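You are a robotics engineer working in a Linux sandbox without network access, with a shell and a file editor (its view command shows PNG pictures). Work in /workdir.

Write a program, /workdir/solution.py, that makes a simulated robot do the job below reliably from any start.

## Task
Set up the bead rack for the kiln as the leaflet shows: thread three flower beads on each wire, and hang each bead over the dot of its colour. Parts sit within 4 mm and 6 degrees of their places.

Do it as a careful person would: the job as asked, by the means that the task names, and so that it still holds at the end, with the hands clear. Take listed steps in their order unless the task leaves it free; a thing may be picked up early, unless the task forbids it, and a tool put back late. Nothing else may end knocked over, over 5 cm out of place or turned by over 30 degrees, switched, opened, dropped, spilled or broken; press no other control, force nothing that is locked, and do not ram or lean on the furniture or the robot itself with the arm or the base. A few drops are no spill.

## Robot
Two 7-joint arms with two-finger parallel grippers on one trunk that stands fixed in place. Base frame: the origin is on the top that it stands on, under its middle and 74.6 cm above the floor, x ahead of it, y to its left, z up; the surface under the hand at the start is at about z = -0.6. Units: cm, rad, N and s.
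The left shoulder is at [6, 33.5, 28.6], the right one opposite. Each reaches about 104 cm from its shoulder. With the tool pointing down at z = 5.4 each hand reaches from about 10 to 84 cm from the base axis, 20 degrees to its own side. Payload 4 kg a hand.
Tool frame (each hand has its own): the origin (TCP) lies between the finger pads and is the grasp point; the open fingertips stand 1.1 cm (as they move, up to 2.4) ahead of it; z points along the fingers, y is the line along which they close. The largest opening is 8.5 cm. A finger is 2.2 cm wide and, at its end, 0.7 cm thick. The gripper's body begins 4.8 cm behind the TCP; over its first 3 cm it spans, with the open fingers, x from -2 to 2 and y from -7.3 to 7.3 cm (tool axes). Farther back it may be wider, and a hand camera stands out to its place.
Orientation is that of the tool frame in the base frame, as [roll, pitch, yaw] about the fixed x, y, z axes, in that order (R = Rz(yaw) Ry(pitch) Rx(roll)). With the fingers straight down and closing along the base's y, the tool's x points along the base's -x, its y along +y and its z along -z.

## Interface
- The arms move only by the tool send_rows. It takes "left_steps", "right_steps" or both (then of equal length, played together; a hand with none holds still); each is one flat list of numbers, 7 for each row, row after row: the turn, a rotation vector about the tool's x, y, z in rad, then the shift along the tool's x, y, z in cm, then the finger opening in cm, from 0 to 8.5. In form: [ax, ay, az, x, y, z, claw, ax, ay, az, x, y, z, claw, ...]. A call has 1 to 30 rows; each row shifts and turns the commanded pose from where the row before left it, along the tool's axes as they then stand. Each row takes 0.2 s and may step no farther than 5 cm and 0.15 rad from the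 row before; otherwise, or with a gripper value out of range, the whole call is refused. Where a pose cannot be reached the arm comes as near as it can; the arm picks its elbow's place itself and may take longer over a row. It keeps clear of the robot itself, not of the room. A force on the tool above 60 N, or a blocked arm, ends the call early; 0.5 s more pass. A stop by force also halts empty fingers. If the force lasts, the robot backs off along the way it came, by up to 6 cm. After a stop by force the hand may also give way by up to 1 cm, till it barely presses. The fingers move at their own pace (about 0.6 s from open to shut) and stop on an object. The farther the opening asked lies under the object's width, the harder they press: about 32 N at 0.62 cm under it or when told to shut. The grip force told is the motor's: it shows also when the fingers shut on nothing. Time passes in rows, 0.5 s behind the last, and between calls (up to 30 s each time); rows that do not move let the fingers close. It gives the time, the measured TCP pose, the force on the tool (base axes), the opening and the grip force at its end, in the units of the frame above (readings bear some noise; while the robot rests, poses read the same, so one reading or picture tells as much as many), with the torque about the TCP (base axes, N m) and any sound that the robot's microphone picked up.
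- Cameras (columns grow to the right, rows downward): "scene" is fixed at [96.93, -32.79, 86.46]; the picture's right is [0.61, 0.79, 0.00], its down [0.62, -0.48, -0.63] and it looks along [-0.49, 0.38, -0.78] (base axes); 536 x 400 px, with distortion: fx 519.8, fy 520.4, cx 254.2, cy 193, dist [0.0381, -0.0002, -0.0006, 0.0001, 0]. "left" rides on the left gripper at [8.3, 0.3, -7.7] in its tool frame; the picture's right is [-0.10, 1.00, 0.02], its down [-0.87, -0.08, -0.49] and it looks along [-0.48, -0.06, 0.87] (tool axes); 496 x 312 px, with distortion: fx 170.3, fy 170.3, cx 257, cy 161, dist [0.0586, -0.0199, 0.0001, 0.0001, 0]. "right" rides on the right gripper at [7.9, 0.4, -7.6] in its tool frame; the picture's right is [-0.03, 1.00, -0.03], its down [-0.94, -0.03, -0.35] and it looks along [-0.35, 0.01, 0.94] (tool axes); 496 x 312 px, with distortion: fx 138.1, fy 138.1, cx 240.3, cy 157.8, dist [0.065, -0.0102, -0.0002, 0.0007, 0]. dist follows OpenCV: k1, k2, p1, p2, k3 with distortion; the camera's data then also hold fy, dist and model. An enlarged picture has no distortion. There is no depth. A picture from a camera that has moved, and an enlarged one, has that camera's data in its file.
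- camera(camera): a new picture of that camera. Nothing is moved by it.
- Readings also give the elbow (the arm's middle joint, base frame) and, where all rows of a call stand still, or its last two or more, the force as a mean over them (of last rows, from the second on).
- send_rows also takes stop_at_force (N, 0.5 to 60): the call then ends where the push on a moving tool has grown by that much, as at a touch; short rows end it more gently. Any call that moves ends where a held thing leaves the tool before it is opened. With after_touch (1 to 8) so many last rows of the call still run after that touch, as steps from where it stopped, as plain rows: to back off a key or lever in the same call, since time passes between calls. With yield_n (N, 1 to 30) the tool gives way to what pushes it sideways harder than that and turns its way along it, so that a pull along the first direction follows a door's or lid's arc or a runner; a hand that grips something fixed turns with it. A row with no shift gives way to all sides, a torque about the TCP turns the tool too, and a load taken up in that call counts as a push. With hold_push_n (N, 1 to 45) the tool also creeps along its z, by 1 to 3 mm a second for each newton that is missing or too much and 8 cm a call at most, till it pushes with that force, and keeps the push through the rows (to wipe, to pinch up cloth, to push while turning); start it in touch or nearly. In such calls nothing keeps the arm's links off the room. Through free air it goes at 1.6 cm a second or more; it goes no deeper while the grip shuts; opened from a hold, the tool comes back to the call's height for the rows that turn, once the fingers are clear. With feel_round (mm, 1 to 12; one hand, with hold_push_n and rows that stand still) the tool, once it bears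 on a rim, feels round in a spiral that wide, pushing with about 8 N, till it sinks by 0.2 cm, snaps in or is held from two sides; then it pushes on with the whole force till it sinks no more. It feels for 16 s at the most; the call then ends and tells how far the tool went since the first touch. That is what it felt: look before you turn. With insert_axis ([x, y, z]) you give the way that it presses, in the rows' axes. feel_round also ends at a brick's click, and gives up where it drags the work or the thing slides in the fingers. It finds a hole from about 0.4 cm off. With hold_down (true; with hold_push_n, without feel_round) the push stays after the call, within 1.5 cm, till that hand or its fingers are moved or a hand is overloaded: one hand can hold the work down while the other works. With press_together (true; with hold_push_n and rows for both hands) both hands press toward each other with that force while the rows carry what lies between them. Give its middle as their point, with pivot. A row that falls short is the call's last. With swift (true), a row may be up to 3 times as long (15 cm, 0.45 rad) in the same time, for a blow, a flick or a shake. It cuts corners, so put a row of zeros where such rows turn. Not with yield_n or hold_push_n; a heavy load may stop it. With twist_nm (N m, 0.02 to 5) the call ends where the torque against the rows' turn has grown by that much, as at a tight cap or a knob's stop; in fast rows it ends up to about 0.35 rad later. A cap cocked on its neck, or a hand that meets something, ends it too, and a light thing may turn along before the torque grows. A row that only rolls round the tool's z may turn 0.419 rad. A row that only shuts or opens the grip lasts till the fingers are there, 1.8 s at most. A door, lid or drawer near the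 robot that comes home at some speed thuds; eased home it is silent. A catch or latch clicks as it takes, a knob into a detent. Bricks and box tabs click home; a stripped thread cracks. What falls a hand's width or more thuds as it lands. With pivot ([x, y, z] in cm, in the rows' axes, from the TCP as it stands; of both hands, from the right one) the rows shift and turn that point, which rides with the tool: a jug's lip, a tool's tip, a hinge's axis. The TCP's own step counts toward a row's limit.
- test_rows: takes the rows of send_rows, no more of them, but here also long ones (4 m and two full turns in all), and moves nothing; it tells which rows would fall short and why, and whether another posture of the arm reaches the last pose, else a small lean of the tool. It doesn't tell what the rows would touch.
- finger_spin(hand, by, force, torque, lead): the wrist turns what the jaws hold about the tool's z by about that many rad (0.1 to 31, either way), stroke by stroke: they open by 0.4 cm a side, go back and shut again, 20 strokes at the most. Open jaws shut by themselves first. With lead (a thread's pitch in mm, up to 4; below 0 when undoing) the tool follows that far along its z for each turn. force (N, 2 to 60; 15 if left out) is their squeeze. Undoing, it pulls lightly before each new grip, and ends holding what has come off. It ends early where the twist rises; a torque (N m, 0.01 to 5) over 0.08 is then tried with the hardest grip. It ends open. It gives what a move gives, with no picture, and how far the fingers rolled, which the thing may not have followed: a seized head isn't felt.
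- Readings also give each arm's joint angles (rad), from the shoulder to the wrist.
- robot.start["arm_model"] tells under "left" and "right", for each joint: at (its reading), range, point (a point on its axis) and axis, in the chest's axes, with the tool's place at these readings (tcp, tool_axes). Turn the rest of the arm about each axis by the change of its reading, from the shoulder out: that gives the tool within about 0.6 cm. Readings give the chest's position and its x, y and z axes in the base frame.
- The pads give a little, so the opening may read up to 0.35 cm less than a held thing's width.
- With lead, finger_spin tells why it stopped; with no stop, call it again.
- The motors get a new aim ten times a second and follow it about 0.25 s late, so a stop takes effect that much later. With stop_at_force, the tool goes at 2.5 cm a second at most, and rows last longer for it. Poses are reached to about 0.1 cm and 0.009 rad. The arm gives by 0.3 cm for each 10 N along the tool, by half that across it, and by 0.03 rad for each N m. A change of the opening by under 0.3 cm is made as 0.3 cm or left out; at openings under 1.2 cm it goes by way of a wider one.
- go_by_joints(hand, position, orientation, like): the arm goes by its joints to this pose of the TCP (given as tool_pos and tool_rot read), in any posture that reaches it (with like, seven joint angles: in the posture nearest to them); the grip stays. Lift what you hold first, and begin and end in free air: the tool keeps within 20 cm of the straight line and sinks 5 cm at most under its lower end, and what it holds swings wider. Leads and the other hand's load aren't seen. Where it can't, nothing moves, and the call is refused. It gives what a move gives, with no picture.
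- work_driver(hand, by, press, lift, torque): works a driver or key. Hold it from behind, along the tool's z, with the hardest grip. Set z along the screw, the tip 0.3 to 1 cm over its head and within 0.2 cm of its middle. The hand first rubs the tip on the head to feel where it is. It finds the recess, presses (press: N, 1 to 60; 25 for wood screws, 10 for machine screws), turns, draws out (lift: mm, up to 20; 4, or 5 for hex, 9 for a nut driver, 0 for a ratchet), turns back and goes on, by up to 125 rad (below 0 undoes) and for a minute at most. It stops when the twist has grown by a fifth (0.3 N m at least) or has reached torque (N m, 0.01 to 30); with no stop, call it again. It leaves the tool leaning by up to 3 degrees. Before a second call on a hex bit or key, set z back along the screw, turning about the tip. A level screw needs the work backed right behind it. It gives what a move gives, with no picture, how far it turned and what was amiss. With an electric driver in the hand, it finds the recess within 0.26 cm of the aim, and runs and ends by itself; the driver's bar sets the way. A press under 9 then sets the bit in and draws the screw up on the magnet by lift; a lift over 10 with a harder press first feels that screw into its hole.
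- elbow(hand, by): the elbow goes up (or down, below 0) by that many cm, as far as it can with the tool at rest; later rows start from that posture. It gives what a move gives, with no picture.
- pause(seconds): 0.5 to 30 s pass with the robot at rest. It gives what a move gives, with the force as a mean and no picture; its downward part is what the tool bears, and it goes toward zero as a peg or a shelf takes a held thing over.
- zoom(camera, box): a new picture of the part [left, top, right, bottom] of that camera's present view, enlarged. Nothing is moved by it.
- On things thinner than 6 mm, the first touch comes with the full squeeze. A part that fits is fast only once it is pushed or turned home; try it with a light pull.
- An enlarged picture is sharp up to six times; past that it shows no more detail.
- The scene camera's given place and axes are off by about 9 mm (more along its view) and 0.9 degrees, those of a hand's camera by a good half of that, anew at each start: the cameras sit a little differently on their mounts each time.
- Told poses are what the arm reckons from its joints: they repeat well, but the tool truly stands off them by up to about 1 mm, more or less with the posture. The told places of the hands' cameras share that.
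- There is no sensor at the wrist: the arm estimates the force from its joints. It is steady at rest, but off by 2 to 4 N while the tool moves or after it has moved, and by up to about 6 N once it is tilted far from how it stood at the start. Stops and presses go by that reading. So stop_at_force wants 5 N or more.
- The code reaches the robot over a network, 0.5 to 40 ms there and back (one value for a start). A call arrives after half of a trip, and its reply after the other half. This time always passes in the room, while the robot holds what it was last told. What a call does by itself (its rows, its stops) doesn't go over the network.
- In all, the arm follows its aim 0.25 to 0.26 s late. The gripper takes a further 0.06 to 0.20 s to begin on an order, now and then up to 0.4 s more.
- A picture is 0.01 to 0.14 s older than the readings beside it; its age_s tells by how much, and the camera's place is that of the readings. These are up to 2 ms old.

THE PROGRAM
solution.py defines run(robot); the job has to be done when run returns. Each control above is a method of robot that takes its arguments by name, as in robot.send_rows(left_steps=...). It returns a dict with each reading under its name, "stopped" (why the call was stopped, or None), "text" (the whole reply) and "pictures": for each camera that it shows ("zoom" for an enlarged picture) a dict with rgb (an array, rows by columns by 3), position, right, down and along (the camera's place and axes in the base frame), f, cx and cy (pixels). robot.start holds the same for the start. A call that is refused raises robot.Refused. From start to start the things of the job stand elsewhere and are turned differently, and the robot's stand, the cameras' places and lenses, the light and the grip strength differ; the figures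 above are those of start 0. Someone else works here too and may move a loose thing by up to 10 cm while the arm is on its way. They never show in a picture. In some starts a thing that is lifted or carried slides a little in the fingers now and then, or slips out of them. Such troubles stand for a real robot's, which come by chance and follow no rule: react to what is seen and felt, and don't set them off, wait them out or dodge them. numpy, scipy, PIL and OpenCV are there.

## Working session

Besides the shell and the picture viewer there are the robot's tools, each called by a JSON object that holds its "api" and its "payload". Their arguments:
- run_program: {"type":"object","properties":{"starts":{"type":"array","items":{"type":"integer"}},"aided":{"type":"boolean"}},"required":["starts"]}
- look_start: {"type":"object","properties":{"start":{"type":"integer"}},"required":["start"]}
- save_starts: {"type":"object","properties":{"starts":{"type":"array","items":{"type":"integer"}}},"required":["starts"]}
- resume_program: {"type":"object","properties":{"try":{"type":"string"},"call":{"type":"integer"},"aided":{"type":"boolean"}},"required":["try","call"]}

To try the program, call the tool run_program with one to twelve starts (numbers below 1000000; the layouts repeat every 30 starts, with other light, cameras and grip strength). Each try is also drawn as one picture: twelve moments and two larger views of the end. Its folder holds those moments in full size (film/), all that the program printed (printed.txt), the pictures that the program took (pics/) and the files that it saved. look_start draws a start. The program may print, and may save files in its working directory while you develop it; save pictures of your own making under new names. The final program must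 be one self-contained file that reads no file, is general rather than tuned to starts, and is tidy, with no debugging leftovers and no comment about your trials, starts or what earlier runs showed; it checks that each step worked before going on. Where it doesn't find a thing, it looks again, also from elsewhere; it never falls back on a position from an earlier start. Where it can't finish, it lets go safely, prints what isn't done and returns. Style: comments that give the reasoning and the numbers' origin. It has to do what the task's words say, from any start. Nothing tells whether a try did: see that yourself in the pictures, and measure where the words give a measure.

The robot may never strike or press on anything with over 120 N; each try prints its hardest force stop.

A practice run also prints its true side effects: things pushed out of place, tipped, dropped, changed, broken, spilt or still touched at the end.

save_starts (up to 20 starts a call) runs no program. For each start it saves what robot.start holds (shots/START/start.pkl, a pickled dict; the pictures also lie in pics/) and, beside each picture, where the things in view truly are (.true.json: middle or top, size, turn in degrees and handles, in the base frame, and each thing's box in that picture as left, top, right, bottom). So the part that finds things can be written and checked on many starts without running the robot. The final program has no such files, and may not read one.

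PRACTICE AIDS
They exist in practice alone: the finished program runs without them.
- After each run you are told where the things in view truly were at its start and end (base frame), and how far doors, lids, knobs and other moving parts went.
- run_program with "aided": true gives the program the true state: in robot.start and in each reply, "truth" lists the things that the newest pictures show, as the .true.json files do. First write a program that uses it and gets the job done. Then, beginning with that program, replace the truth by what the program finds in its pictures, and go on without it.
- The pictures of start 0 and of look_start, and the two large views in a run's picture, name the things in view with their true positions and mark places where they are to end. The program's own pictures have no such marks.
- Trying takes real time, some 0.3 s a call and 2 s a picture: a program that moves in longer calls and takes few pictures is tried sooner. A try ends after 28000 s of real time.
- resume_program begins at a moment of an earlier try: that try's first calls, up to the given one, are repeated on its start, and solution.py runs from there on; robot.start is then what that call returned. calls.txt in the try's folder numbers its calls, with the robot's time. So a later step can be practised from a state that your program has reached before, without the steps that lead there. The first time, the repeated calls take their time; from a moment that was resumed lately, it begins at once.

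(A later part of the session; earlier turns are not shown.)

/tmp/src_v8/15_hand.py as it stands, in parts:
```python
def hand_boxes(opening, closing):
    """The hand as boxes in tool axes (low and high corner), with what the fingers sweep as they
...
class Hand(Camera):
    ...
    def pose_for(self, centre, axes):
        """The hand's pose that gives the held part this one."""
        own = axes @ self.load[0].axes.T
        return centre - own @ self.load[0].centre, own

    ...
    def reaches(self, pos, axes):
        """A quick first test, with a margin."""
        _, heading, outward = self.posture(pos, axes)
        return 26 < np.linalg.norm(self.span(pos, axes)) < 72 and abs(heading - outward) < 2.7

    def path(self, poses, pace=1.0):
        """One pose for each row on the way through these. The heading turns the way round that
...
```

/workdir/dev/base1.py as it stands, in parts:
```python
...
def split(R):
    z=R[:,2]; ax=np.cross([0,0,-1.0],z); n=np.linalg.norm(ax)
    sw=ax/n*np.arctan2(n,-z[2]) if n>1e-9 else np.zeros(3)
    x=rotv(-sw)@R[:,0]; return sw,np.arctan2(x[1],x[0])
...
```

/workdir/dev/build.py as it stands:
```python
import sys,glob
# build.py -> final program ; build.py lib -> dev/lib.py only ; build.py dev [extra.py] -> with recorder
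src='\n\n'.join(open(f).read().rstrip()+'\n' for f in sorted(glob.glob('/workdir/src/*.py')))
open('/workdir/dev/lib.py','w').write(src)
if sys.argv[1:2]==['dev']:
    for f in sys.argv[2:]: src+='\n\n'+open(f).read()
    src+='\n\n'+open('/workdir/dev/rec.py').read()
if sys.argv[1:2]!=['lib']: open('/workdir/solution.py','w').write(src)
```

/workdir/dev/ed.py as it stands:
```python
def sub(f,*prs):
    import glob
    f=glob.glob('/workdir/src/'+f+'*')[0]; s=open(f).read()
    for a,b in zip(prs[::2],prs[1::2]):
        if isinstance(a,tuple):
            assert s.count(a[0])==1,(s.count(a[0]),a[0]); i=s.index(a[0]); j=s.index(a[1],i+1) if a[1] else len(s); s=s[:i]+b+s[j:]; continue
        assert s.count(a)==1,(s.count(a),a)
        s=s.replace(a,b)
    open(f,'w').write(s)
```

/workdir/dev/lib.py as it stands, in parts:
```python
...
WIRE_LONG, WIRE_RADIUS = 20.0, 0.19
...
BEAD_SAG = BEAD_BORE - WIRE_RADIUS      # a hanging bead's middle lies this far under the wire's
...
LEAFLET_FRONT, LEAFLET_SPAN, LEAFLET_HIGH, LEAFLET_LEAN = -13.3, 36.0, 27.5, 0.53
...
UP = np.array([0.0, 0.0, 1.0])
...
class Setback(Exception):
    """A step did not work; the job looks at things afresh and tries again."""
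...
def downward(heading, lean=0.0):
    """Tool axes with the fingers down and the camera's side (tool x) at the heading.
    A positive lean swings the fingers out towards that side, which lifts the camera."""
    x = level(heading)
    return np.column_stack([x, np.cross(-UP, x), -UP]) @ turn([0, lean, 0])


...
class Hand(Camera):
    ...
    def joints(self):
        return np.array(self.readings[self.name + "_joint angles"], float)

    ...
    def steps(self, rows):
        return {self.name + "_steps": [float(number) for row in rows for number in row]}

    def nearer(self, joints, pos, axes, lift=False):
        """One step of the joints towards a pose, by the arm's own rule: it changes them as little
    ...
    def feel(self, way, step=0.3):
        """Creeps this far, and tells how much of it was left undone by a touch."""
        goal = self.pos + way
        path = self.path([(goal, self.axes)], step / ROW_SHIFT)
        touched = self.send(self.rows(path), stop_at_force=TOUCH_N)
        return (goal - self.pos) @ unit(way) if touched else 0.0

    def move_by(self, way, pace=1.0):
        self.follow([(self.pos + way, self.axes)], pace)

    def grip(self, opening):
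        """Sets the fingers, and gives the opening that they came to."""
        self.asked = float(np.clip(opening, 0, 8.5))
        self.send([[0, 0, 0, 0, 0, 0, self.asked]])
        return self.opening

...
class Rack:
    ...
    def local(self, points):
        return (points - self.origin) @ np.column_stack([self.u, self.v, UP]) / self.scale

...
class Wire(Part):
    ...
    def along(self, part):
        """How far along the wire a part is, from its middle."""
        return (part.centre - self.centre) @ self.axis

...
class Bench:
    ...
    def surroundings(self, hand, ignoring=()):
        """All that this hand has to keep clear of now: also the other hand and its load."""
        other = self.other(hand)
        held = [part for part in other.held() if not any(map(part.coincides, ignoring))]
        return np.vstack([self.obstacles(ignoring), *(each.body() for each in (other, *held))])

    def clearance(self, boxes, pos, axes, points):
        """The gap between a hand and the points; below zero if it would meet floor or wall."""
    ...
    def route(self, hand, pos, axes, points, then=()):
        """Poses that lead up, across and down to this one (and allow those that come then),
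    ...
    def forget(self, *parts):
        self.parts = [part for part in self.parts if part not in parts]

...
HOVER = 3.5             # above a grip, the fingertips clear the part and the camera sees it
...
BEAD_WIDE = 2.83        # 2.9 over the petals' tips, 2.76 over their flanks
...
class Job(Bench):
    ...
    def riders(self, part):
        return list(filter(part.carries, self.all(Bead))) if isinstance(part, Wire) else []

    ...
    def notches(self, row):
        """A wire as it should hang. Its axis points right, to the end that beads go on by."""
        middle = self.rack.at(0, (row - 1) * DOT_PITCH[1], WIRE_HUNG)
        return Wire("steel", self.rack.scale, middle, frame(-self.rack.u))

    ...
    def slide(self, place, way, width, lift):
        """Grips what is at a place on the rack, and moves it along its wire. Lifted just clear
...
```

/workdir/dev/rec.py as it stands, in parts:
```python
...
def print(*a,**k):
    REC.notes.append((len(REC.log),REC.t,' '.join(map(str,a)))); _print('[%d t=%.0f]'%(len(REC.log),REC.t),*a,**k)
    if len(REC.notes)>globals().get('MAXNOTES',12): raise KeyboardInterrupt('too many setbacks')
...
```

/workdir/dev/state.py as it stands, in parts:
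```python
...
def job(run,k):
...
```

```bash
cd /workdir && sed -n 1,40p dev/show.py; cat dev/state.py
```

```text
# show.py RUN [from] [to] : list calls ; 
import sys
from data import *
np.set_printoptions(precision=2,suppress=True,linewidth=200)
def rn(a):
    g=sorted(glob.glob('/workdir/runs/*'+('start'+a if a.isdigit() and len(a)!=3 or (a.isdigit() and a[0]!='0') else a+'*')))
    return Run(os.path.basename(g[-1]))
def line(e):
    kw=e['kw']; h='left' if 'left_steps' in kw or kw.get('hand')=='left' or kw.get('camera')=='left' else 'right'
    s='%d %.1f %s %s'%(e['i'],e['t'],h[0],'>'.join(x for x in e['stack'] if x not in('persist','send','call','make_row','string_row')))
    if e['call'] in('send_rows','go_by_joints','pause'):
        s+=' n%d'%(len(kw.get(h+'_steps',[]))//7)+' %s o%.2f F%s'%(np.array(e[h+'_tool_pos']),e[h+'_opening'],np.array(e[h+'_ft_force']).round(0))
        if e.get('stopped'): s+=' STOP '+str(e['stopped'])[:30]
    return s
if __name__=='__main__':
    r=rn(sys.argv[1]); a=int(sys.argv[2]) if len(sys.argv)>2 else 0; b=int(sys.argv[3]) if len(sys.argv)>3 else 10**6
    if a<0: a+=len(r.log)
    print(r.name,'rack',r.rack and (r.rack.origin,round(r.rack.angle,3),round(r.rack.scale,3)))
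    for e in r.log:
        if a<=e['i']<=b:
            if e['call']!='test_rows': print(line(e))
            for f in r.extra['fits']:
                if f['i']==e['i']: print('      fit',f['b'][0],f['b'][1],f['a'][3],'->',f['b'][3],'ax',f['b'][4][:,0],'m%.2f'%f['b'][5],f['pics'])
            for n in r.extra['notes']:
                if n[0]==e['i']: print('  ***',n[2])
# state.py: job(RUN, CALL) -> a Job in the state of that call (no robot)
import sys,pickle,os
sys.path.insert(0,'/workdir/dev'); os.chdir('/workdir')
import lib
from lib import *
np.set_printoptions(precision=2,suppress=True,linewidth=200)
class R:
    class Refused(Exception): pass
def job(run,k):
    P=pickle.load(open('runs/%s/log.pkl'%run,'rb')); X=P['extra']; r=R(); r.start=P['start']; J=Job(r); k-=X.get('offset',0)
    S=[e['state'] for e in P['log'][:k] if 'state' in e][-1]
    for e in P['log'][:k]: J.left.readings.update({a:b for a,b in e.items() if a.startswith(('left_','right_'))})
    up=lambda L:[getattr(lib,p[0])(*p[1:5]) for p in L]
    J.rack,J.board=Rack(*S['rack']),Rack(*X['board']); J.palette=Palette.__new__(Palette); J.palette.__dict__=X['pal']; J.parts=up(S['parts']); J.trouble=S['trouble']
    for c in(J.left,J.right,J.scene): c.correction=X['corr'][c.name]
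    for h,(l,w,a) in zip((J.left,J.right),S['hands']): h.load,h.load_width,h.asked=up(l),w,a
    return J
```

```bash
cd /workdir && cat > /tmp/t.py <<'EOF'
import sys; sys.path.insert(0,'/workdir/dev')
from state import *
J=job('041_start165',963)
for p in J.parts: print(type(p).__name__,p.stuff,J.rack.local(p.centre),p.axis)
left=J.left; print('joints',left.joints,'load',[p.centre for p in left.load])
goal=J.notches(1); pts=J.surroundings(left); boxes=hand_boxes(left.asked,left.asked)
for aside in np.linspace(-1.5,1.5,7):
    pos,axes=left.pose_for(goal.centre+0.1*UP+aside*J.rack.u,goal.axes)
    print(aside,J.rack.local(pos),left.reaches(pos,axes),J.clearance(boxes,pos,axes,pts),J.route(left,pos+HOVER*UP,axes,pts,[(pos,axes)]) is not None)
EOF
python3 /tmp/t.py; sed -n 20,150p src/15_hand.py
```

```text
Plate wood [7.95 0.19 4.87] [ 0.78  0.62 -0.  ]
Plate wood [-8.03  0.02  4.78] [ 0.78  0.62 -0.  ]
Wire steel [27.01 -7.88  1.75] [ 0.63 -0.78  0.  ]
Bead yellow [ 23.71 -11.99   0.7 ] [0. 0. 1.]
Wire steel [ 0.14 -4.81  7.19] [ 0.62 -0.78  0.  ]
ThreadedBead blue [ 4.55 -4.96  6.98] [ 0.62 -0.78  0.  ]
ThreadedBead pink [-4.64 -5.01  6.98] [ 0.62 -0.78  0.  ]
ThreadedBead yellow [ 0.08 -4.94  6.98] [ 0.62 -0.78  0.  ]
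Bead pink [4.7  0.   3.14] [ 0.57 -0.82  0.07]
Bead blue [21.13 12.92  1.5 ] [ 0.44 -0.58  0.69]
joints [-0.3   0.81 -0.19  2.34  1.41 -0.92  0.02] load [array([2.5 , 0.  , 1.77]), array([1.75, 0.  , 1.77]), array([3.05, 0.  , 1.78]), array([ 4.35, -0.  ,  1.78])]
-1.5 [1.08 0.   9.2 ] True 1.8178190677970292 False
-1.0 [1.62 0.   9.2 ] True 1.818172799752634 False
-0.5 [2.16 0.   9.2 ] True 1.837634586453981 False
0.0 [2.7 0.  9.2] True 1.8339360453470972 False
0.5 [3.24 0.   9.2 ] True 1.8330384515682336 False
1.0 [3.78 0.   9.2 ] True 1.8333837404138333 False
1.5 [4.31 0.   9.2 ] True 1.6453446611832283 False
        self.asked = min(self.opening, 8.5)
        self.load, self.load_width = [], 0.0    # the held part and those on it, in tool axes
        eye, axes = told_pose(self.lens)
        self.mount = (eye - self.pos) @ self.axes, self.axes.T @ axes
        self.model = {key: np.array(value) for key, value in robot.start["arm_model"][name].items()}
        tcp, _, points, joint_axes = self.links(self.joints)
        self.shoulder = np.r_[points[0, :2], points[1, 2]]
        self.length = np.linalg.norm(tcp - points[5])
        self.roll_sense = -np.sign(joint_axes[6] @ self.axes[:, 2])
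        self.side = np.sign(self.shoulder[1])

    @property
    def pos(self):
        return np.array(self.readings[self.name + "_tool_pos"], float)

    @property
    def axes(self):
        return Rotation.from_euler("xyz", self.readings[self.name + "_tool_rot"]).as_matrix()

    @property
    def opening(self):
        return self.readings[self.name + "_opening"]

    @property
    def joints(self):
        return np.array(self.readings[self.name + "_joint angles"], float)

    def told(self):
        return self.pos + self.axes @ self.mount[0], self.axes @ self.mount[1]

    def body(self):
        """Points that fill the hand, and 1.5 cm more round its wrist."""
        boxes = hand_boxes(self.opening, self.opening)
        boxes[-1] += [[-1.5], [1.5]]
        return self.pos + np.vstack([block(*box.T, step=1.5) for box in boxes]) @ self.axes.T

    # --- What is held

    def hold(self, parts):
        """Notes that these parts, as they now stand, ride with the hand."""
        self.load = [part.seen_from(self.pos, self.axes) for part in parts]

    def held(self):
        pos, axes = self.pos, self.axes
        return [part.posed(pos + axes @ part.centre, axes @ part.axes) for part in self.load]

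    def has_lost_load(self):
        return bool(self.load) and self.opening < 0.4 * self.load_width

    def pose_for(self, centre, axes):
        """The hand's pose that gives the held part this one."""
        own = axes @ self.load[0].axes.T
        return centre - own @ self.load[0].centre, own

    # --- Planning

    def links(self, joints):
        """The tool's pose, and a point on each joint's axis and that axis, at these angles."""
        model = self.model
        origin = np.array(self.readings["chest position"], float)
        axes = np.array(self.readings["chest axes"], float).T
        points, joint_axes = [], []
        for point, axis, change in zip(model["point"], model["axis"], joints - model["at"]):
            points.append(origin + axes @ point)
            joint_axes.append(axes @ axis)
            axes = axes @ turn(axis * change)
            origin = points[-1] - axes @ point
        return (origin + axes @ model["tcp"], axes @ model["tool_axes"].T,
                np.array(points), np.array(joint_axes))

    def span(self, pos, axes):
        """The line from shoulder to wrist, which can be 24.3 to 73.5 cm long."""
        return pos - self.length * axes[:, 2] - self.shoulder

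    def posture(self, pos, axes):
        """The tool's lean (a rotation vector) and heading, and the bearing of the wrist from the
        shoulder. The last joint stands at about heading less bearing, and ends at 3.05 rad."""
        lean, outward = swing(-UP, axes[:, 2]), bearing(self.span(pos, axes))
        return lean, outward + wrap(bearing(turn(-lean) @ axes[:, 0]) - outward), outward

    def reaches(self, pos, axes):
        """A quick first test, with a margin."""
        _, heading, outward = self.posture(pos, axes)
        return 26 < np.linalg.norm(self.span(pos, axes)) < 72 and abs(heading - outward) < 2.7

    def path(self, poses, pace=1.0):
        """One pose for each row on the way through these. The heading turns the way round that
        the last joint allows."""
        pos = self.pos
        lean, heading, outward = self.posture(pos, self.axes)
        wound = outward + self.roll_sense * self.joints[6]
        heading = wound + wrap(heading - wound)
        path = []
        for goal, goal_axes in poses:
            goal_lean, goal_heading, _ = self.posture(goal, goal_axes)
            angle = np.linalg.norm(goal_lean - lean) + abs(goal_heading - heading)
            count = int(max(np.linalg.norm(goal - pos) / ROW_SHIFT / pace, angle / ROW_TURN)) + 1
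            for share in np.arange(1, count + 1) / count:
                path.append((pos + share * (goal - pos),
                             turn(lean + share * (goal_lean - lean))
                             @ downward(heading + share * (goal_heading - heading))))
            pos, lean, heading = goal, goal_lean, goal_heading
        return path

    def rows(self, path):
        before = [(self.pos, self.axes), *path]
        return [[*rotation(axes.T @ goal_axes), *((goal - pos) @ axes), self.asked]
                for (pos, axes), (goal, goal_axes) in zip(before, path)]

    def steps(self, rows):
        return {self.name + "_steps": [float(number) for row in rows for number in row]}

    def nearer(self, joints, pos, axes, lift=False):
        """One step of the joints towards a pose, by the arm's own rule: it changes them as little
        as it can. Also gives the joints' places, and how far the elbow stands out of the upright
        plane through shoulder and wrist. Lifting the elbow brings that down to 4 cm."""
        tcp, tool_axes, points, joint_axes = self.links(joints)
        lever = np.hstack([np.cross(joint_axes, tcp - points) / 100, joint_axes]).T
        miss = np.r_[(pos - tcp) / 100, rotation(axes @ tool_axes.T)]
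        normal = unit(np.cross(UP, points[5] - self.shoulder))
        swivel = (points[3] - self.shoulder) @ normal
        if lift:
            sway = np.cross(joint_axes, points[3] - points) @ normal * (np.arange(7) < 3)
            lever = np.vstack([lever, sway / 100])
            miss = np.r_[miss, (np.clip(swivel, -4, 4) - swivel) / 100]
        change = lever.T @ np.linalg.solve(lever @ lever.T + 1e-5 * np.eye(len(miss)), miss)
        return joints + change / max(1, np.abs(change).max() / 0.3), points, abs(swivel)

    def rehearse(self, path):
        """Cuts a path into legs between which the elbow has to be lifted, for nothing else keeps
        it off the walls. Also tells whether the arm has room and its joints have range."""
```

```bash
cd /workdir && sed -n 150,233p src/15_hand.py; cat > /tmp/t2.py <<'EOF'
import sys,glob,pickle,numpy as np
np.set_printoptions(precision=2,suppress=True,linewidth=200)
sys.path.insert(0,'/workdir/dev')
for f in sorted(glob.glob('/workdir/runs/0[234]*/log.pkl')):
    try: P=pickle.load(open(f,'rb'))
    except Exception as e: continue
    L=P['log']; out=[]; miss=0; n=0
    for a,b in zip(L,L[1:]):
        if 'offer_wire' in a['stack'] and 'offer_wire' not in b['stack'] and 'left_joint angles' in a: out.append(np.array(a['left_joint angles'])[4:])
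        if a['stack'][-3:].count('slide') or 'slide' in a['stack']:
            if 'grip' in a['stack'] and 'grip' in b['stack'] and 'slide' in b['stack']: miss+=1
            if 'feel' in a['stack'] and a.get('stopped'): n+=1
    print(f.split('/')[3],'miss',miss,'stops',n,*out[:6])
EOF
python3 /tmp/t2.py | cut -c1-170
```

```text
        it off the walls. Also tells whether the arm has room and its joints have range."""
        joints, legs, fits = self.joints, [[]], True
        low, high = self.model["range"].T.copy()
        low[1] = -0.15      # below that the elbow swings out behind, where a wall may be too
        low[4], high[4] = -2.2, 2.2     # beyond that the wrist has flipped over, and stays so
        low, high = np.minimum(low + 0.03, joints - 0.01), np.maximum(high - 0.03, joints + 0.01)
        _, points, swivel = self.nearer(joints, self.pos, self.axes)
        room = np.maximum(self.side * points[:, 1] + 1, np.repeat([ELBOW_ROOM, WRIST_ROOM], [4, 3]))
        for pose in path:
            if swivel > 12 or swivel > 6 and self.side * points[3, 1] > ELBOW_ROOM - 6:
                legs.append([])
                resting = self.links(joints)[:2]
                for _ in range(10):
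                    joints = self.nearer(joints, *resting, lift=True)[0]
            for _ in range(2):
                joints, points, swivel = self.nearer(joints, *pose)
            legs[-1].append(pose)
            fits &= np.all((low < joints) & (joints < high) & (self.side * points[:, 1] < room))
        return legs, fits

    def can_follow(self, path):
        if not self.rehearse(path)[1]:
            return False
        # The robot knows best where it would meet itself; it takes longer rows for that.
        stride = len(path) // ROWS_A_CALL + 1
        reply = self.robot.test_rows(**self.steps(self.rows(path[::-stride][::-1])))
        return "fall short" not in reply["text"]

    # --- Moving

    def send(self, rows, **options):
        """Plays rows, and tells why they were stopped, if they were."""
        for first in range(0, len(rows), ROWS_A_CALL):
            reply = self.robot.send_rows(**self.steps(rows[first:first + ROWS_A_CALL]), **options)
            self.readings.update(reply)
            if self.has_lost_load():
                raise Setback(f"a part slipped out of the {self.name} hand")
            if "out of reach" in reply["text"]:
                raise Setback(f"the {self.name} hand could not reach")
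            if reply["stopped"]:
                return reply["stopped"]
        return None

    def follow(self, poses, pace=1.0):
        for index, leg in enumerate(self.rehearse(self.path(poses, pace))[0]):
            if index:
                with suppress(self.robot.Refused):
                    self.readings.update(self.robot.elbow(hand=self.name, by=20))
            stopped = self.send(self.rows(leg))
            if stopped or leg and np.linalg.norm(self.pos - leg[-1][0]) > 1.0:
                raise Setback(f"the {self.name} hand did not get there ({stopped or 'fell short'})")

    def settle(self, pos, axes):
        """Moves end 1 mm off, at times 2 mm; this makes the worse ones good."""
        for _ in range(3):
            askew = np.linalg.norm(rotation(self.axes.T @ axes))
            if np.linalg.norm(self.pos - pos) > 0.13 or askew > 0.012:
                self.follow([(pos, axes)])

    def feel(self, way, step=0.3):
        """Creeps this far, and tells how much of it was left undone by a touch."""
        goal = self.pos + way
        path = self.path([(goal, self.axes)], step / ROW_SHIFT)
        touched = self.send(self.rows(path), stop_at_force=TOUCH_N)
        return (goal - self.pos) @ unit(way) if touched else 0.0

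    def move_by(self, way, pace=1.0):
        self.follow([(self.pos + way, self.axes)], pace)

    def grip(self, opening):
        """Sets the fingers, and gives the opening that they came to."""
        self.asked = float(np.clip(opening, 0, 8.5))
        self.send([[0, 0, 0, 0, 0, 0, self.asked]])
        return self.opening

    def straighten(self, pos, axes):
        """Goes by the joints to a pose with the camera outward, and the elbow over the line from
        shoulder to wrist. From there every joint has room either way."""
        facing = self.model["axis"][0, 2] * bearing(pos - self.shoulder)
        with suppress(self.robot.Refused):      # then the rehearsals work round the posture
            self.readings.update(self.robot.go_by_joints(
                hand=self.name, position=pos.tolist(),
                orientation=Rotation.from_matrix(axes).as_euler("xyz").tolist(),
                like=[float(facing), 0.3, 0, 1.5, 0, 1.3, 0]))
020_start60 miss 0 stops 0 [-1.01  1.24  2.52] [-1.09  1.31  2.56] [-0.98  1.2   2.51]
020_start61 miss 0 stops 0 [-0.93  1.21  2.42] [-0.85  1.14  2.38] [-0.84  1.13  2.36]
020_start65 miss 0 stops 0 [-1.1  -0.02  2.59] [-1.57  0.73  3.01] [-1.27  0.85  2.93]
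020_start66 miss 0 stops 0 [-1.42  0.87  2.99] [-1.42  0.86  2.99] [-1.38  0.64  2.95]
020_start67 miss 0 stops 0 [-0.59  1.44  2.13]
020_start68 miss 0 stops 0 [-0.91  1.24  2.35] [-0.97  1.28  2.39] [-0.81  1.17  2.34]
020_start70 miss 0 stops 0 [-0.95  1.23  2.41] [-0.92  1.21  2.39] [-0.87  1.19  2.36]
020_start71 miss 0 stops 0 [-0.85  1.05  2.44] [-1.02  1.19  2.55] [-1.02  1.21  2.55]
020_start72 miss 0 stops 0 [-1.06  1.19  2.49] [-1.03  1.14  2.48] [-0.98  1.09  2.44]
020_start73 miss 0 stops 0 [-1.02  1.29  2.43] [-1.03  1.31  2.43] [-0.94  1.24  2.38]
020_start74 miss 0 stops 0 [-0.79  1.26  2.41] [-0.95  1.38  2.52] [-0.84  1.3   2.45]
020_start77 miss 0 stops 0 [-0.95  1.19  2.46] [-0.93  1.18  2.45] [-0.92  1.18  2.44]
021_start79 miss 0 stops 0 [-0.82  1.33  2.38] [-0.76  1.3   2.33]
021_start81 miss 0 stops 0 [-0.96  1.11  2.56] [-1.1   1.26  2.65] [-0.95  1.11  2.56]
021_start84 miss 0 stops 0 [-0.82  1.31  2.4 ] [-0.83  1.32  2.42] [-0.85  1.33  2.43]
021_start85 miss 0 stops 0 [-1.    1.17  2.54] [-1.1   1.27  2.6 ] [-0.91  1.09  2.47]
021_start86 miss 0 stops 0 [-0.74  1.35  2.28] [-0.72  1.35  2.25] [-0.82  1.4   2.31]
021_start88 miss 0 stops 0 [-0.94  1.2   2.38] [-1.01  1.25  2.42] [-0.88  1.16  2.35]
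021_start89 miss 0 stops 0 [-1.01  1.24  2.5 ] [-1.    1.23  2.5 ] [-0.97  1.21  2.48]
021_start90 miss 0 stops 0 [-0.87  1.11  2.42] [-0.94  1.16  2.48] [-0.94  1.17  2.48] [-0.87  1.11  2.42]
021_start94 miss 0 stops 0 [-0.91  1.12  2.39] [-1.09  1.28  2.49] [-1.13  1.31  2.52]
021_start97 miss 0 stops 0 [-0.37  1.39  2.02] [-0.27  1.38  1.97] [-0.48  1.41  2.08]
021_start98 miss 0 stops 0 [-0.99  1.28  2.4 ] [-0.92  1.23  2.36] [-0.89  1.21  2.35]
021_start99 miss 0 stops 0 [-0.95  1.15  2.5 ] [-0.96  1.15  2.51] [-0.95  1.16  2.51]
022_start100 miss 0 stops 0 [-0.96  1.23  2.42] [-0.89  1.19  2.37] [-0.94  1.23  2.41]
022_start101 miss 0 stops 0 [-1.01  1.19  2.54] [-0.22  0.75  1.76] [-1.06  1.24  2.57] [-0.92  1.11  2.48]
022_start102 miss 0 stops 0 [-0.99  1.12  2.45] [-0.96  1.07  2.43] [-0.94  1.07  2.42]
022_start103 miss 0 stops 0 [-0.91  1.21  2.37] [-0.93  1.23  2.38] [-1.05  1.33  2.44]
022_start104 miss 0 stops 0 [-0.76  1.25  2.39] [-0.83  1.3   2.44] [-0.75  1.25  2.38]
022_start79 miss 0 stops 0 [-0.76  1.29  2.34] [-0.78  1.31  2.35] [-0.79  1.32  2.35]
022_start91 miss 0 stops 0 [-0.85  1.15  2.37] [-0.84  1.15  2.36] [-0.84  1.13  2.36]
022_start92 miss 0 stops 0 [-1.35  1.    3.  ] [-1.27  0.78  2.92] [-1.31  0.86  2.96]
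022_start93 miss 0 stops 0 [-1.17  1.08  2.96] [-1.23  0.51  2.83] [-0.64  0.54  2.42]
022_start95 miss 0 stops 0 [-1.03  0.53  2.62] [-1.31  0.96  2.88] [-1.29  0.98  3.  ]
022_start96 miss 0 stops 0 [-1.35  0.53  2.92] [-1.4   0.8   2.97] [-1.41  0.85  2.98]
022_start98 miss 0 stops 0 [-0.92  1.23  2.36] [-0.97  1.27  2.4 ] [-0.87  1.19  2.33]
023_start105 miss 0 stops 0
023_start106 miss 0 stops 0 [-1.41  0.74  2.96] [-0.74  0.52  1.69]
023_start107 miss 0 stops 0 [-0.42  0.91 -0.67]
023_start108 miss 0 stops 0 [-0.36  1.04 -0.39]
023_start110 miss 0 stops 0 [-0.86  1.34  2.33] [-0.93  1.4   2.37] [-0.68  1.24  2.23] [-0.89  1.36  2.35]
023_start112 miss 0 stops 0 [-0.57  0.95  2.03] [-0.95  1.11  2.46] [-0.77  1.06  2.21] [-0.64  0.96 -0.44] [-0.95  1.11  2.46] [-0.91  1.07  2.43]
023_start113 miss 0 stops 0 [-0.03  0.87  1.54]
023_start117 miss 0 stops 0 [-0.95  1.12  2.55] [-0.24  0.8   1.77]
024_start105 miss 0 stops 0 [-0.01  0.45  0.42]
024_start106 miss 0 stops 0 [-0.24  0.62  0.83] [-0.68  0.51  1.81] [-0.07  0.45  1.07] [-0.33  0.58 -1.61] [-1.22  1.02  3.  ]
024_start107 miss 0 stops 0 [-0.38  0.9  -0.38] [-0.07  0.84 -0.89] [-0.23  0.95 -0.13] [-0.95  1.2   2.46]
024_start108 miss 0 stops 0 [-0.4   1.04 -0.36] [-0.29  1.15 -0.36] [-0.26  1.16 -0.22] [-0.21  1.15  0.5 ] [-0.78  1.37  2.27]
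024_start113 miss 0 stops 0 [0.07 0.87 1.46] [0.02 0.89 1.52] [-0.23  0.92  1.75] [-0.84  1.17  2.3 ]
024_start117 miss 0 stops 0 [-0.44  0.89  1.96] [-0.95  1.13  2.55]
024_start92 miss 0 stops 0 [-0.59  0.47  1.13] [0.1  0.29 0.63] [0.23 0.24 0.53] [-1.34  0.96  2.99]
024_start96 miss 0 stops 0 [-0.53  0.56  1.18] [0.11 0.67 0.17] [-0.7   0.62  1.52] [-1.18  0.94  2.94]
032_start122 miss 0 stops 0 [-1.13  0.56  2.79] [-1.04  0.5   2.71] [-1.26  0.78  2.92]
032_start127 miss 0 stops 0 [-0.34  1.37  2.01] [-0.51  1.42  2.11] [-0.34  1.37  2.02]
032_start136 miss 0 stops 0 [-1.11  0.25  2.68] [-1.35  0.62  2.91] [-1.38  0.67  2.92]
032_start208 miss 0 stops 0 [-0.96  1.21  2.4 ] [-0.86  1.14  2.34] [-0.85  1.14  2.33]
033_start122 miss 0 stops 0 [-1.14  0.55  2.8 ] [-1.07  0.5   2.73] [-1.29  0.83  2.95]
033_start127 miss 0 stops 0 [-0.4   1.39  2.04] [-0.28  1.36  1.98] [-0.34  1.37  2.  ]
033_start135 miss 0 stops 0 [-1.38  0.81  2.92] [-1.4   0.8   2.93] [-1.43  0.88  2.96]
033_start136 miss 0 stops 0 [-1.3   0.47  2.88] [-1.43  0.87  2.97] [-0.95  0.22  2.5 ]
034_start123 miss 0 stops 0 [-1.07  0.9   2.86] [-1.35  0.86  2.95] [-1.18  1.08  2.98]
034_start135 miss 0 stops 0 [-1.4   0.83  2.93] [-1.48  1.03  2.97] [-1.44  0.9   2.95]
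034_start153 miss 0 stops 0 [-1.15  1.01  2.94] [-1.36  0.82  2.97] [-1.11  0.95  2.89]
034_start165 miss 0 stops 0 [-1.42  0.87  2.95] [-1.45  0.94  2.96] [-1.41  0.83  2.94]
039_start187 miss 0 stops 0 [-0.76  1.51  2.22]
039_start217 miss 0 stops 0 [-0.4   1.39  2.04]
040_start120 miss 0 stops 0 [-1.01  1.23  2.51] [-1.11  1.33  2.57]
040_start124 miss 4 stops 0 [-0.92  1.14  2.4 ] [-0.95  1.16  2.41] [-0.94  1.15  2.41] [-1.01  1.22  2.45]
040_start129 miss 0 stops 0 [-1.02  1.22  2.56] [-1.01  1.21  2.54]
040_start140 miss 0 stops 0 [-0.92  1.38  2.37] [-0.94  1.39  2.37] [-0.83  1.32  2.31]
040_start145 miss 0 stops 0 [-0.96  1.13  2.51] [-0.93  1.11  2.49] [-0.86  1.04  2.44] [-1.07  1.24  2.58]
040_start152 miss 0 stops 0 [-1.28  0.78  2.92] [-1.33  0.97  2.96] [-1.32  0.9   2.96]
040_start157 miss 0 stops 0 [-0.26  1.37  1.97] [-0.25  1.36  1.96] [-0.45  1.41  2.06]
040_start165 miss 0 stops 0 [-1.4   0.81  2.93]
041_start120 miss 0 stops 0 [-1.07  1.28  2.55] [-0.98  1.21  2.49] [-0.91  1.14  2.44]
041_start124 miss 1 stops 0 [-0.93  1.14  2.4 ] [-0.93  1.15  2.4 ] [-0.16  0.78  1.66] [-0.93  1.15  2.4 ] [-0.91  1.14  2.38] [-0.98  1.18  2.44]
041_start129 miss 0 stops 0 [-1.01  1.21  2.54] [-1.    1.2   2.54] [-0.92  1.12  2.48] [-0.98  1.19  2.53]
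041_start140 miss 0 stops 0 [-0.9   1.37  2.35] [-0.65  1.23  2.2 ] [-0.88  1.36  2.34] [-0.92  1.37  2.37] [-0.98  1.43  2.4 ]
041_start145 miss 0 stops 0 [-0.99  1.16  2.54] [-0.99  1.16  2.54] [-1.09  1.25  2.6 ] [-0.98  1.14  2.53]
041_start152 miss 160 stops 0 [-1.32  0.9   2.97] [-1.28  0.81  2.93]
041_start157 miss 0 stops 0 [-0.58  1.44  2.13] [-0.47  1.42  2.08] [-0.46  1.41  2.06]
041_start165 miss 0 stops 0 [-1.4   0.84  2.94] [-1.44  0.87  2.96] [ 1.41 -0.92  0.02]
```

```bash
cd /workdir && cat >> /tmp/t.py <<'EOF'
print('---')
class TR:
    def test_rows(s,**k): return {'text':''}
left.robot=TR()
def trace(h,poses):
    j=h.joints
    out=[]
    for pose in h.path(poses):
        for _ in range(2): j=h.nearer(j,*pose)[0]
        out.append(j)
    return np.array(out)
pos,axes=left.pose_for(goal.centre+0.1*UP,goal.axes)
print(trace(left,[(left.pos+6*UP,left.axes),(pos+6*UP,axes)])[:,3:])
height = J.board.origin[2] + LEAFLET_HIGH + 4
ppos, paxes = np.r_[left.shoulder[:2] + [38, 7 * left.side], height], downward(0)
r=J.route(left,ppos,paxes,pts); print('park',r is not None)
if r: print(trace(left,r)[::2,3:])
# min q6 in all logs
import glob,pickle
for f in sorted(glob.glob('/workdir/runs/0[234]*/log.pkl')):
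    L=pickle.load(open(f,'rb'))['log']
    m=[(e[h+'_joint angles'][5],h,e['stack'][-4:-2]) for e in L for h in('left','right') if h+'_steps' in e['kw'] and h+'_joint angles' in e]
    if m and min(m)[0]<0.15: print(f.split('/')[3],min(m))
EOF
python3 /tmp/t.py | sed -n '/---/,$p'
```

```text
---
[[ 2.34  1.47 -0.91 -0.1 ]
 [ 2.33  1.54 -0.91 -0.24]
 [ 2.31  1.53 -0.77 -0.41]
 [ 2.27  1.57 -0.63 -0.63]
 [ 2.21  1.72 -0.51 -0.94]
 [ 2.13  1.99 -0.44 -1.36]
 [ 2.03  2.27 -0.46 -1.78]
 [ 1.93  2.49 -0.54 -2.11]
 [ 1.8   2.64 -0.66 -2.37]
 [ 1.66  2.74 -0.8  -2.56]
 [ 1.51  2.8  -0.96 -2.72]
 [ 1.33  2.84 -1.13 -2.84]]
park False
020_start65 (-0.023, 'left', ['offer_wire', 'go'])
020_start72 (-0.265, 'right', ['make_handy', 'set_down'])
021_start90 (0.108, 'right', ['take_bead', 'take'])
021_start97 (-0.55, 'left', ['make_handy', 'set_down'])
022_start100 (-0.342, 'right', ['make_handy', 'set_down'])
022_start102 (0.133, 'right', ['take_bead', 'take'])
022_start79 (-0.211, 'right', ['set_down', 'release'])
023_start112 (0.019, 'left', ['release', 'grip'])
024_start106 (0.106, 'left', ['take', 'feel'])
024_start92 (0.117, 'left', ['take', 'feel'])
034_start153 (0.136, 'right', ['look', 'go'])
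039_start217 (-0.531, 'left', ['make_handy', 'set_down'])
040_start129 (-0.363, 'right', ['seat_plate', 'hand_over'])
041_start124 (-0.044, 'left', ['make_handy', 'set_down'])
041_start129 (0.091, 'left', ['make_handy', 'set_down'])
041_start157 (-0.539, 'left', ['make_handy', 'set_down'])
041_start165 (-0.923, 'left', ['offer_wire', 'go'])
```

```bash
cd /workdir && cat > /tmp/t3.py <<'EOF'
import glob,pickle,sys
sys.path.insert(0,'/workdir/dev')
for f in sorted(glob.glob('/workdir/runs/0[1234]*/log.pkl')):
    try: L=pickle.load(open(f,'rb'))['log']
    except Exception: continue
    m=[(tuple(round(x,2) for x in e[h+'_joint angles'][4:6]),h[0],e['stack'][-4:-2][0]) for e in L for h in('left','right') if 'stack' in e and len(e['stack'])>3 and h+'_steps' in e.get('kw',{}) and h+'_joint angles' in e and e[h+'_joint angles'][5]<0]
    if m: print(f.split('/')[3],m[:1],m[len(m)//2],m[-1], max(abs(a[0][0]*a[0][1]) for a in m))
EOF
python3 /tmp/t3.py | cut -c1-200
```

```text
019_start23 [((-0.31, -0.32), 'r', 'set_down')] ((0.34, -0.69), 'r', 'make_handy') ((0.36, -0.58), 'r', 'release') 0.2346
020_start65 [((-1.1, -0.02), 'l', 'offer_wire')] ((-1.1, -0.02), 'l', 'offer_wire') ((-1.1, -0.02), 'l', 'offer_wire') 0.022000000000000002
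020_start72 [((-0.1, -0.23), 'r', 'set_down')] ((-0.09, -0.27), 'r', 'set_down') ((-0.1, -0.17), 'r', 'release') 0.024300000000000002
021_start97 [((-0.36, -0.51), 'l', 'set_down')] ((-0.36, -0.55), 'l', 'set_down') ((-0.38, -0.46), 'l', 'release') 0.198
022_start100 [((0.31, -0.3), 'r', 'set_down')] ((0.3, -0.34), 'r', 'set_down') ((0.33, -0.25), 'r', 'release') 0.10200000000000001
022_start79 [((-0.63, -0.15), 'r', 'set_down')] ((-0.61, -0.21), 'r', 'set_down') ((-0.65, -0.08), 'r', 'release') 0.1281
039_start217 [((-0.28, -0.5), 'l', 'set_down')] ((-0.28, -0.53), 'l', 'set_down') ((-0.29, -0.45), 'l', 'release') 0.14840000000000003
040_start129 [((0.55, -0.36), 'r', 'hand_over')] ((0.56, -0.36), 'r', 'seat_plate') ((0.66, -0.29), 'r', 'hand_over') 0.2016
041_start124 [((-0.26, -0.02), 'l', 'set_down')] ((-0.26, -0.04), 'l', 'make_handy') ((-0.26, -0.04), 'l', 'set_down') 0.010400000000000001
041_start157 [((-0.35, -0.49), 'l', 'set_down')] ((-0.34, -0.54), 'l', 'set_down') ((-0.36, -0.45), 'l', 'release') 0.1836
041_start165 [((-0.08, -0.35), 'l', 'take_wire')] ((0.53, -0.55), 'l', 'shed_beads') ((1.41, -0.92), 'l', 'offer_wire') 1.2972
```

```bash
cd /workdir && cat > /tmp/e.py <<'EOF'
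import sys; sys.path.insert(0,'dev')
from ed import sub
sub('15',
'''        return legs, fits

''',
'''        # A wrist that ends both bent backward and turned far aside has no way back but to flip.
        return legs, fits and -joints[5] * abs(joints[4]) < 0.5

''')
sub('50',
'''    def slide(self, place, way, width, lift):
        """Grips what is at a place on the rack, and moves it along its wire. Lifted just clear
        of what it rests on, it drags nothing along."""
''',
'''    def slide(self, wire, place, way, width, lift):
        """Grips a hung wire or a bead at this place on it, and moves that lengthwise. Lifted just
        clear of what it rests on, it drags nothing along."""
''',
'''        if hand.feel(pos - hand.pos, 0.5) < 0.3 and abs(hand.grip(width - 0.6) - width) < 0.3:
''',
'''        gripped = hand.feel(pos - hand.pos, 0.5) < 0.3 and abs(hand.grip(width - 0.6) - width) < 0.3
        if gripped:
''',
'''        hand.grip(width + 0.65)
        hand.move_by(HOVER * UP)
''',
'''        hand.grip(width + 0.65)
        hand.move_by(HOVER * UP)
        if not gripped:
            self.trouble, self.suspects = place, [wire]
            self.forget(wire, *self.riders(wire))
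            raise Setback("the fingers missed what they were to slide")
''',
'''                self.slide(wire.centre + (widest - drift) * u, -drift * u, 2 * WIRE_RADIUS, 0.2)
''',
'''                place = wire.centre + (widest - drift) * u
                self.slide(wire, place, -drift * u, 2 * WIRE_RADIUS, 0.2)
''',
'''                self.slide(place, steps[index] * u, BEAD_WIDE * scale, BEAD_SAG)
''',
'''                self.slide(wire, place, steps[index] * u, BEAD_WIDE * scale, BEAD_SAG)
''')
EOF
python3 /tmp/e.py && awk 'length>100{print FILENAME": "FNR}' src/*.py; python3 dev/build.py lib && time python3 dev/fake.py $(seq 0 39) 2>&1 | tail -45 | cut -c1-160
```

```text
0 t=556 cpu=17 near=4.5 OK 
1 t=542 cpu=14 near=3.0 OK 
2 t=626 cpu=16 near=2.8 OK 
3 t=556 cpu=15 near=3.0 OK 
4 t=553 cpu=13 near=3.2 OK 
5 t=595 cpu=13 near=2.7 OK 
6 t=592 cpu=13 near=2.8 OK 
7 t=709 cpu=19 near=2.6 OK 
8 t=547 cpu=13 near=2.1 OK 
9 t=512 cpu=12 near=4.5 OK 
10 t=612 cpu=16 near=4.4 OK 
11 t=551 cpu=13 near=1.4 OK 
12 t=614 cpu=16 near=0.4 OK 
13 t=544 cpu=16 near=3.7 OK 
14 t=595 cpu=14 near=3.3 OK 
15 t=636 cpu=16 near=4.4 the fingers did not close on a wire.@take_wire>take | OK 
16 t=620 cpu=15 near=1.9 OK 
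17 t=573 cpu=13 near=4.3 OK 
18 t=586 cpu=17 near=4.4 OK 
19 t=589 cpu=15 near=2.4 OK 
20 t=522 cpu=12 near=4.3 OK 
21 t=523 cpu=13 near=3.9 OK 
22 t=523 cpu=12 near=0.3 OK 
23 t=544 cpu=13 near=3.5 OK 
24 t=542 cpu=12 near=2.4 OK 
25 t=552 cpu=13 near=3.0 OK 
26 t=540 cpu=13 near=3.5 OK 
27 t=541 cpu=13 near=4.4 OK 
28 t=565 cpu=20 near=4.0 OK 
29 t=535 cpu=13 near=2.6 OK 
30 t=551 cpu=16 near=4.5 OK 
31 t=584 cpu=14 near=4.1 OK 
32 t=629 cpu=16 near=2.8 OK 
33 t=601 cpu=18 near=3.0 OK 
34 t=551 cpu=12 near=3.3 OK 
35 t=600 cpu=14 near=2.7 OK 
36 t=605 cpu=13 near=2.8 OK 
37 t=725 cpu=21 near=3.6 OK 
38 t=535 cpu=12 near=1.5 OK 
39 t=511 cpu=11 near=2.8 OK 
real	4m57.677s
user	9m38.312s
sys	0m0.821s
```

```bash
cd /workdir && python3 dev/build.py && rm -rf /tmp/src_v9 && cp -r src /tmp/src_v9 && cp solution.py /tmp/solution_v9.py && wc -l solution.py && python3 -c "import ast;ast.parse(open('solution.py').read())" && (python3 -m pyflakes solution.py 2>/dev/null; grep -n -i "truth\|open(\|pickle\|imwrite\|\.save\|trial\|start [0-9]\|TODO\|debug" solution.py | head); head -30 solution.py
```

```text
2203 solution.py
717:        trials = np.vstack([0 * travel, random.uniform(-1, 1, (300 * len(travel), len(travel)))])
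720:            best = trials[np.argsort(0.02 * np.sum(trials ** 2, 1) - match(trials, gap))[:20]]
723:            trials = np.vstack([best, np.clip(a + 0.7 * (b - c) + jitter, -1, 1)])
1714:        """Pushes a plate's top with shut fingers, midway between two wires. They start 0.6 cm off
"""Sets up the bead rack in the leaflet's order: both plates go in the foot's slots, then the
near, the middle and the far wire are threaded and hung, each bead over the dot of its colour.

The foot's nine dots give the rack's place, its scale and the colours, and they serve to calibrate
the cameras. Every part is found in pictures and measured again just before it is gripped. Every
step is checked by the fingers' opening, by touch or by a picture. A check that fails raises a
Setback; the parts concerned are then looked for afresh, and the step goes on as things stand.

From the bottom up: Picture, Camera and Hand (the robot), Rack and Palette (the foot), Part and its
kinds (finding and measuring), Bench (what stands where, and ways round it), Job (the work).
Where there is a choice of poses, each gets a cost, roughly in seconds that it is worth to avoid it.
"""
from contextlib import suppress
from heapq import heapify, heappop, heappush
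from itertools import islice, product

import cv2
import numpy as np
from scipy.linalg import block_diag
from scipy.ndimage import shift
from scipy.optimize import least_squares
from scipy.spatial import KDTree
from scipy.spatial.transform import Rotation

# --- The kit, in cm at full size. All its parts share one scale (0.92 to 1), which is read off
# --- the spacing of the dots. Sizes are measured in rectified close-ups. Rack axes: u runs along
# --- the wires to the robot's left, v away from the robot, heights count from the board's top.
DOT_PITCH = np.array([4.6, 5.0])
DOT_RADIUS = 0.75
FOOT_HALF = np.array([10.5, 8.5])
```

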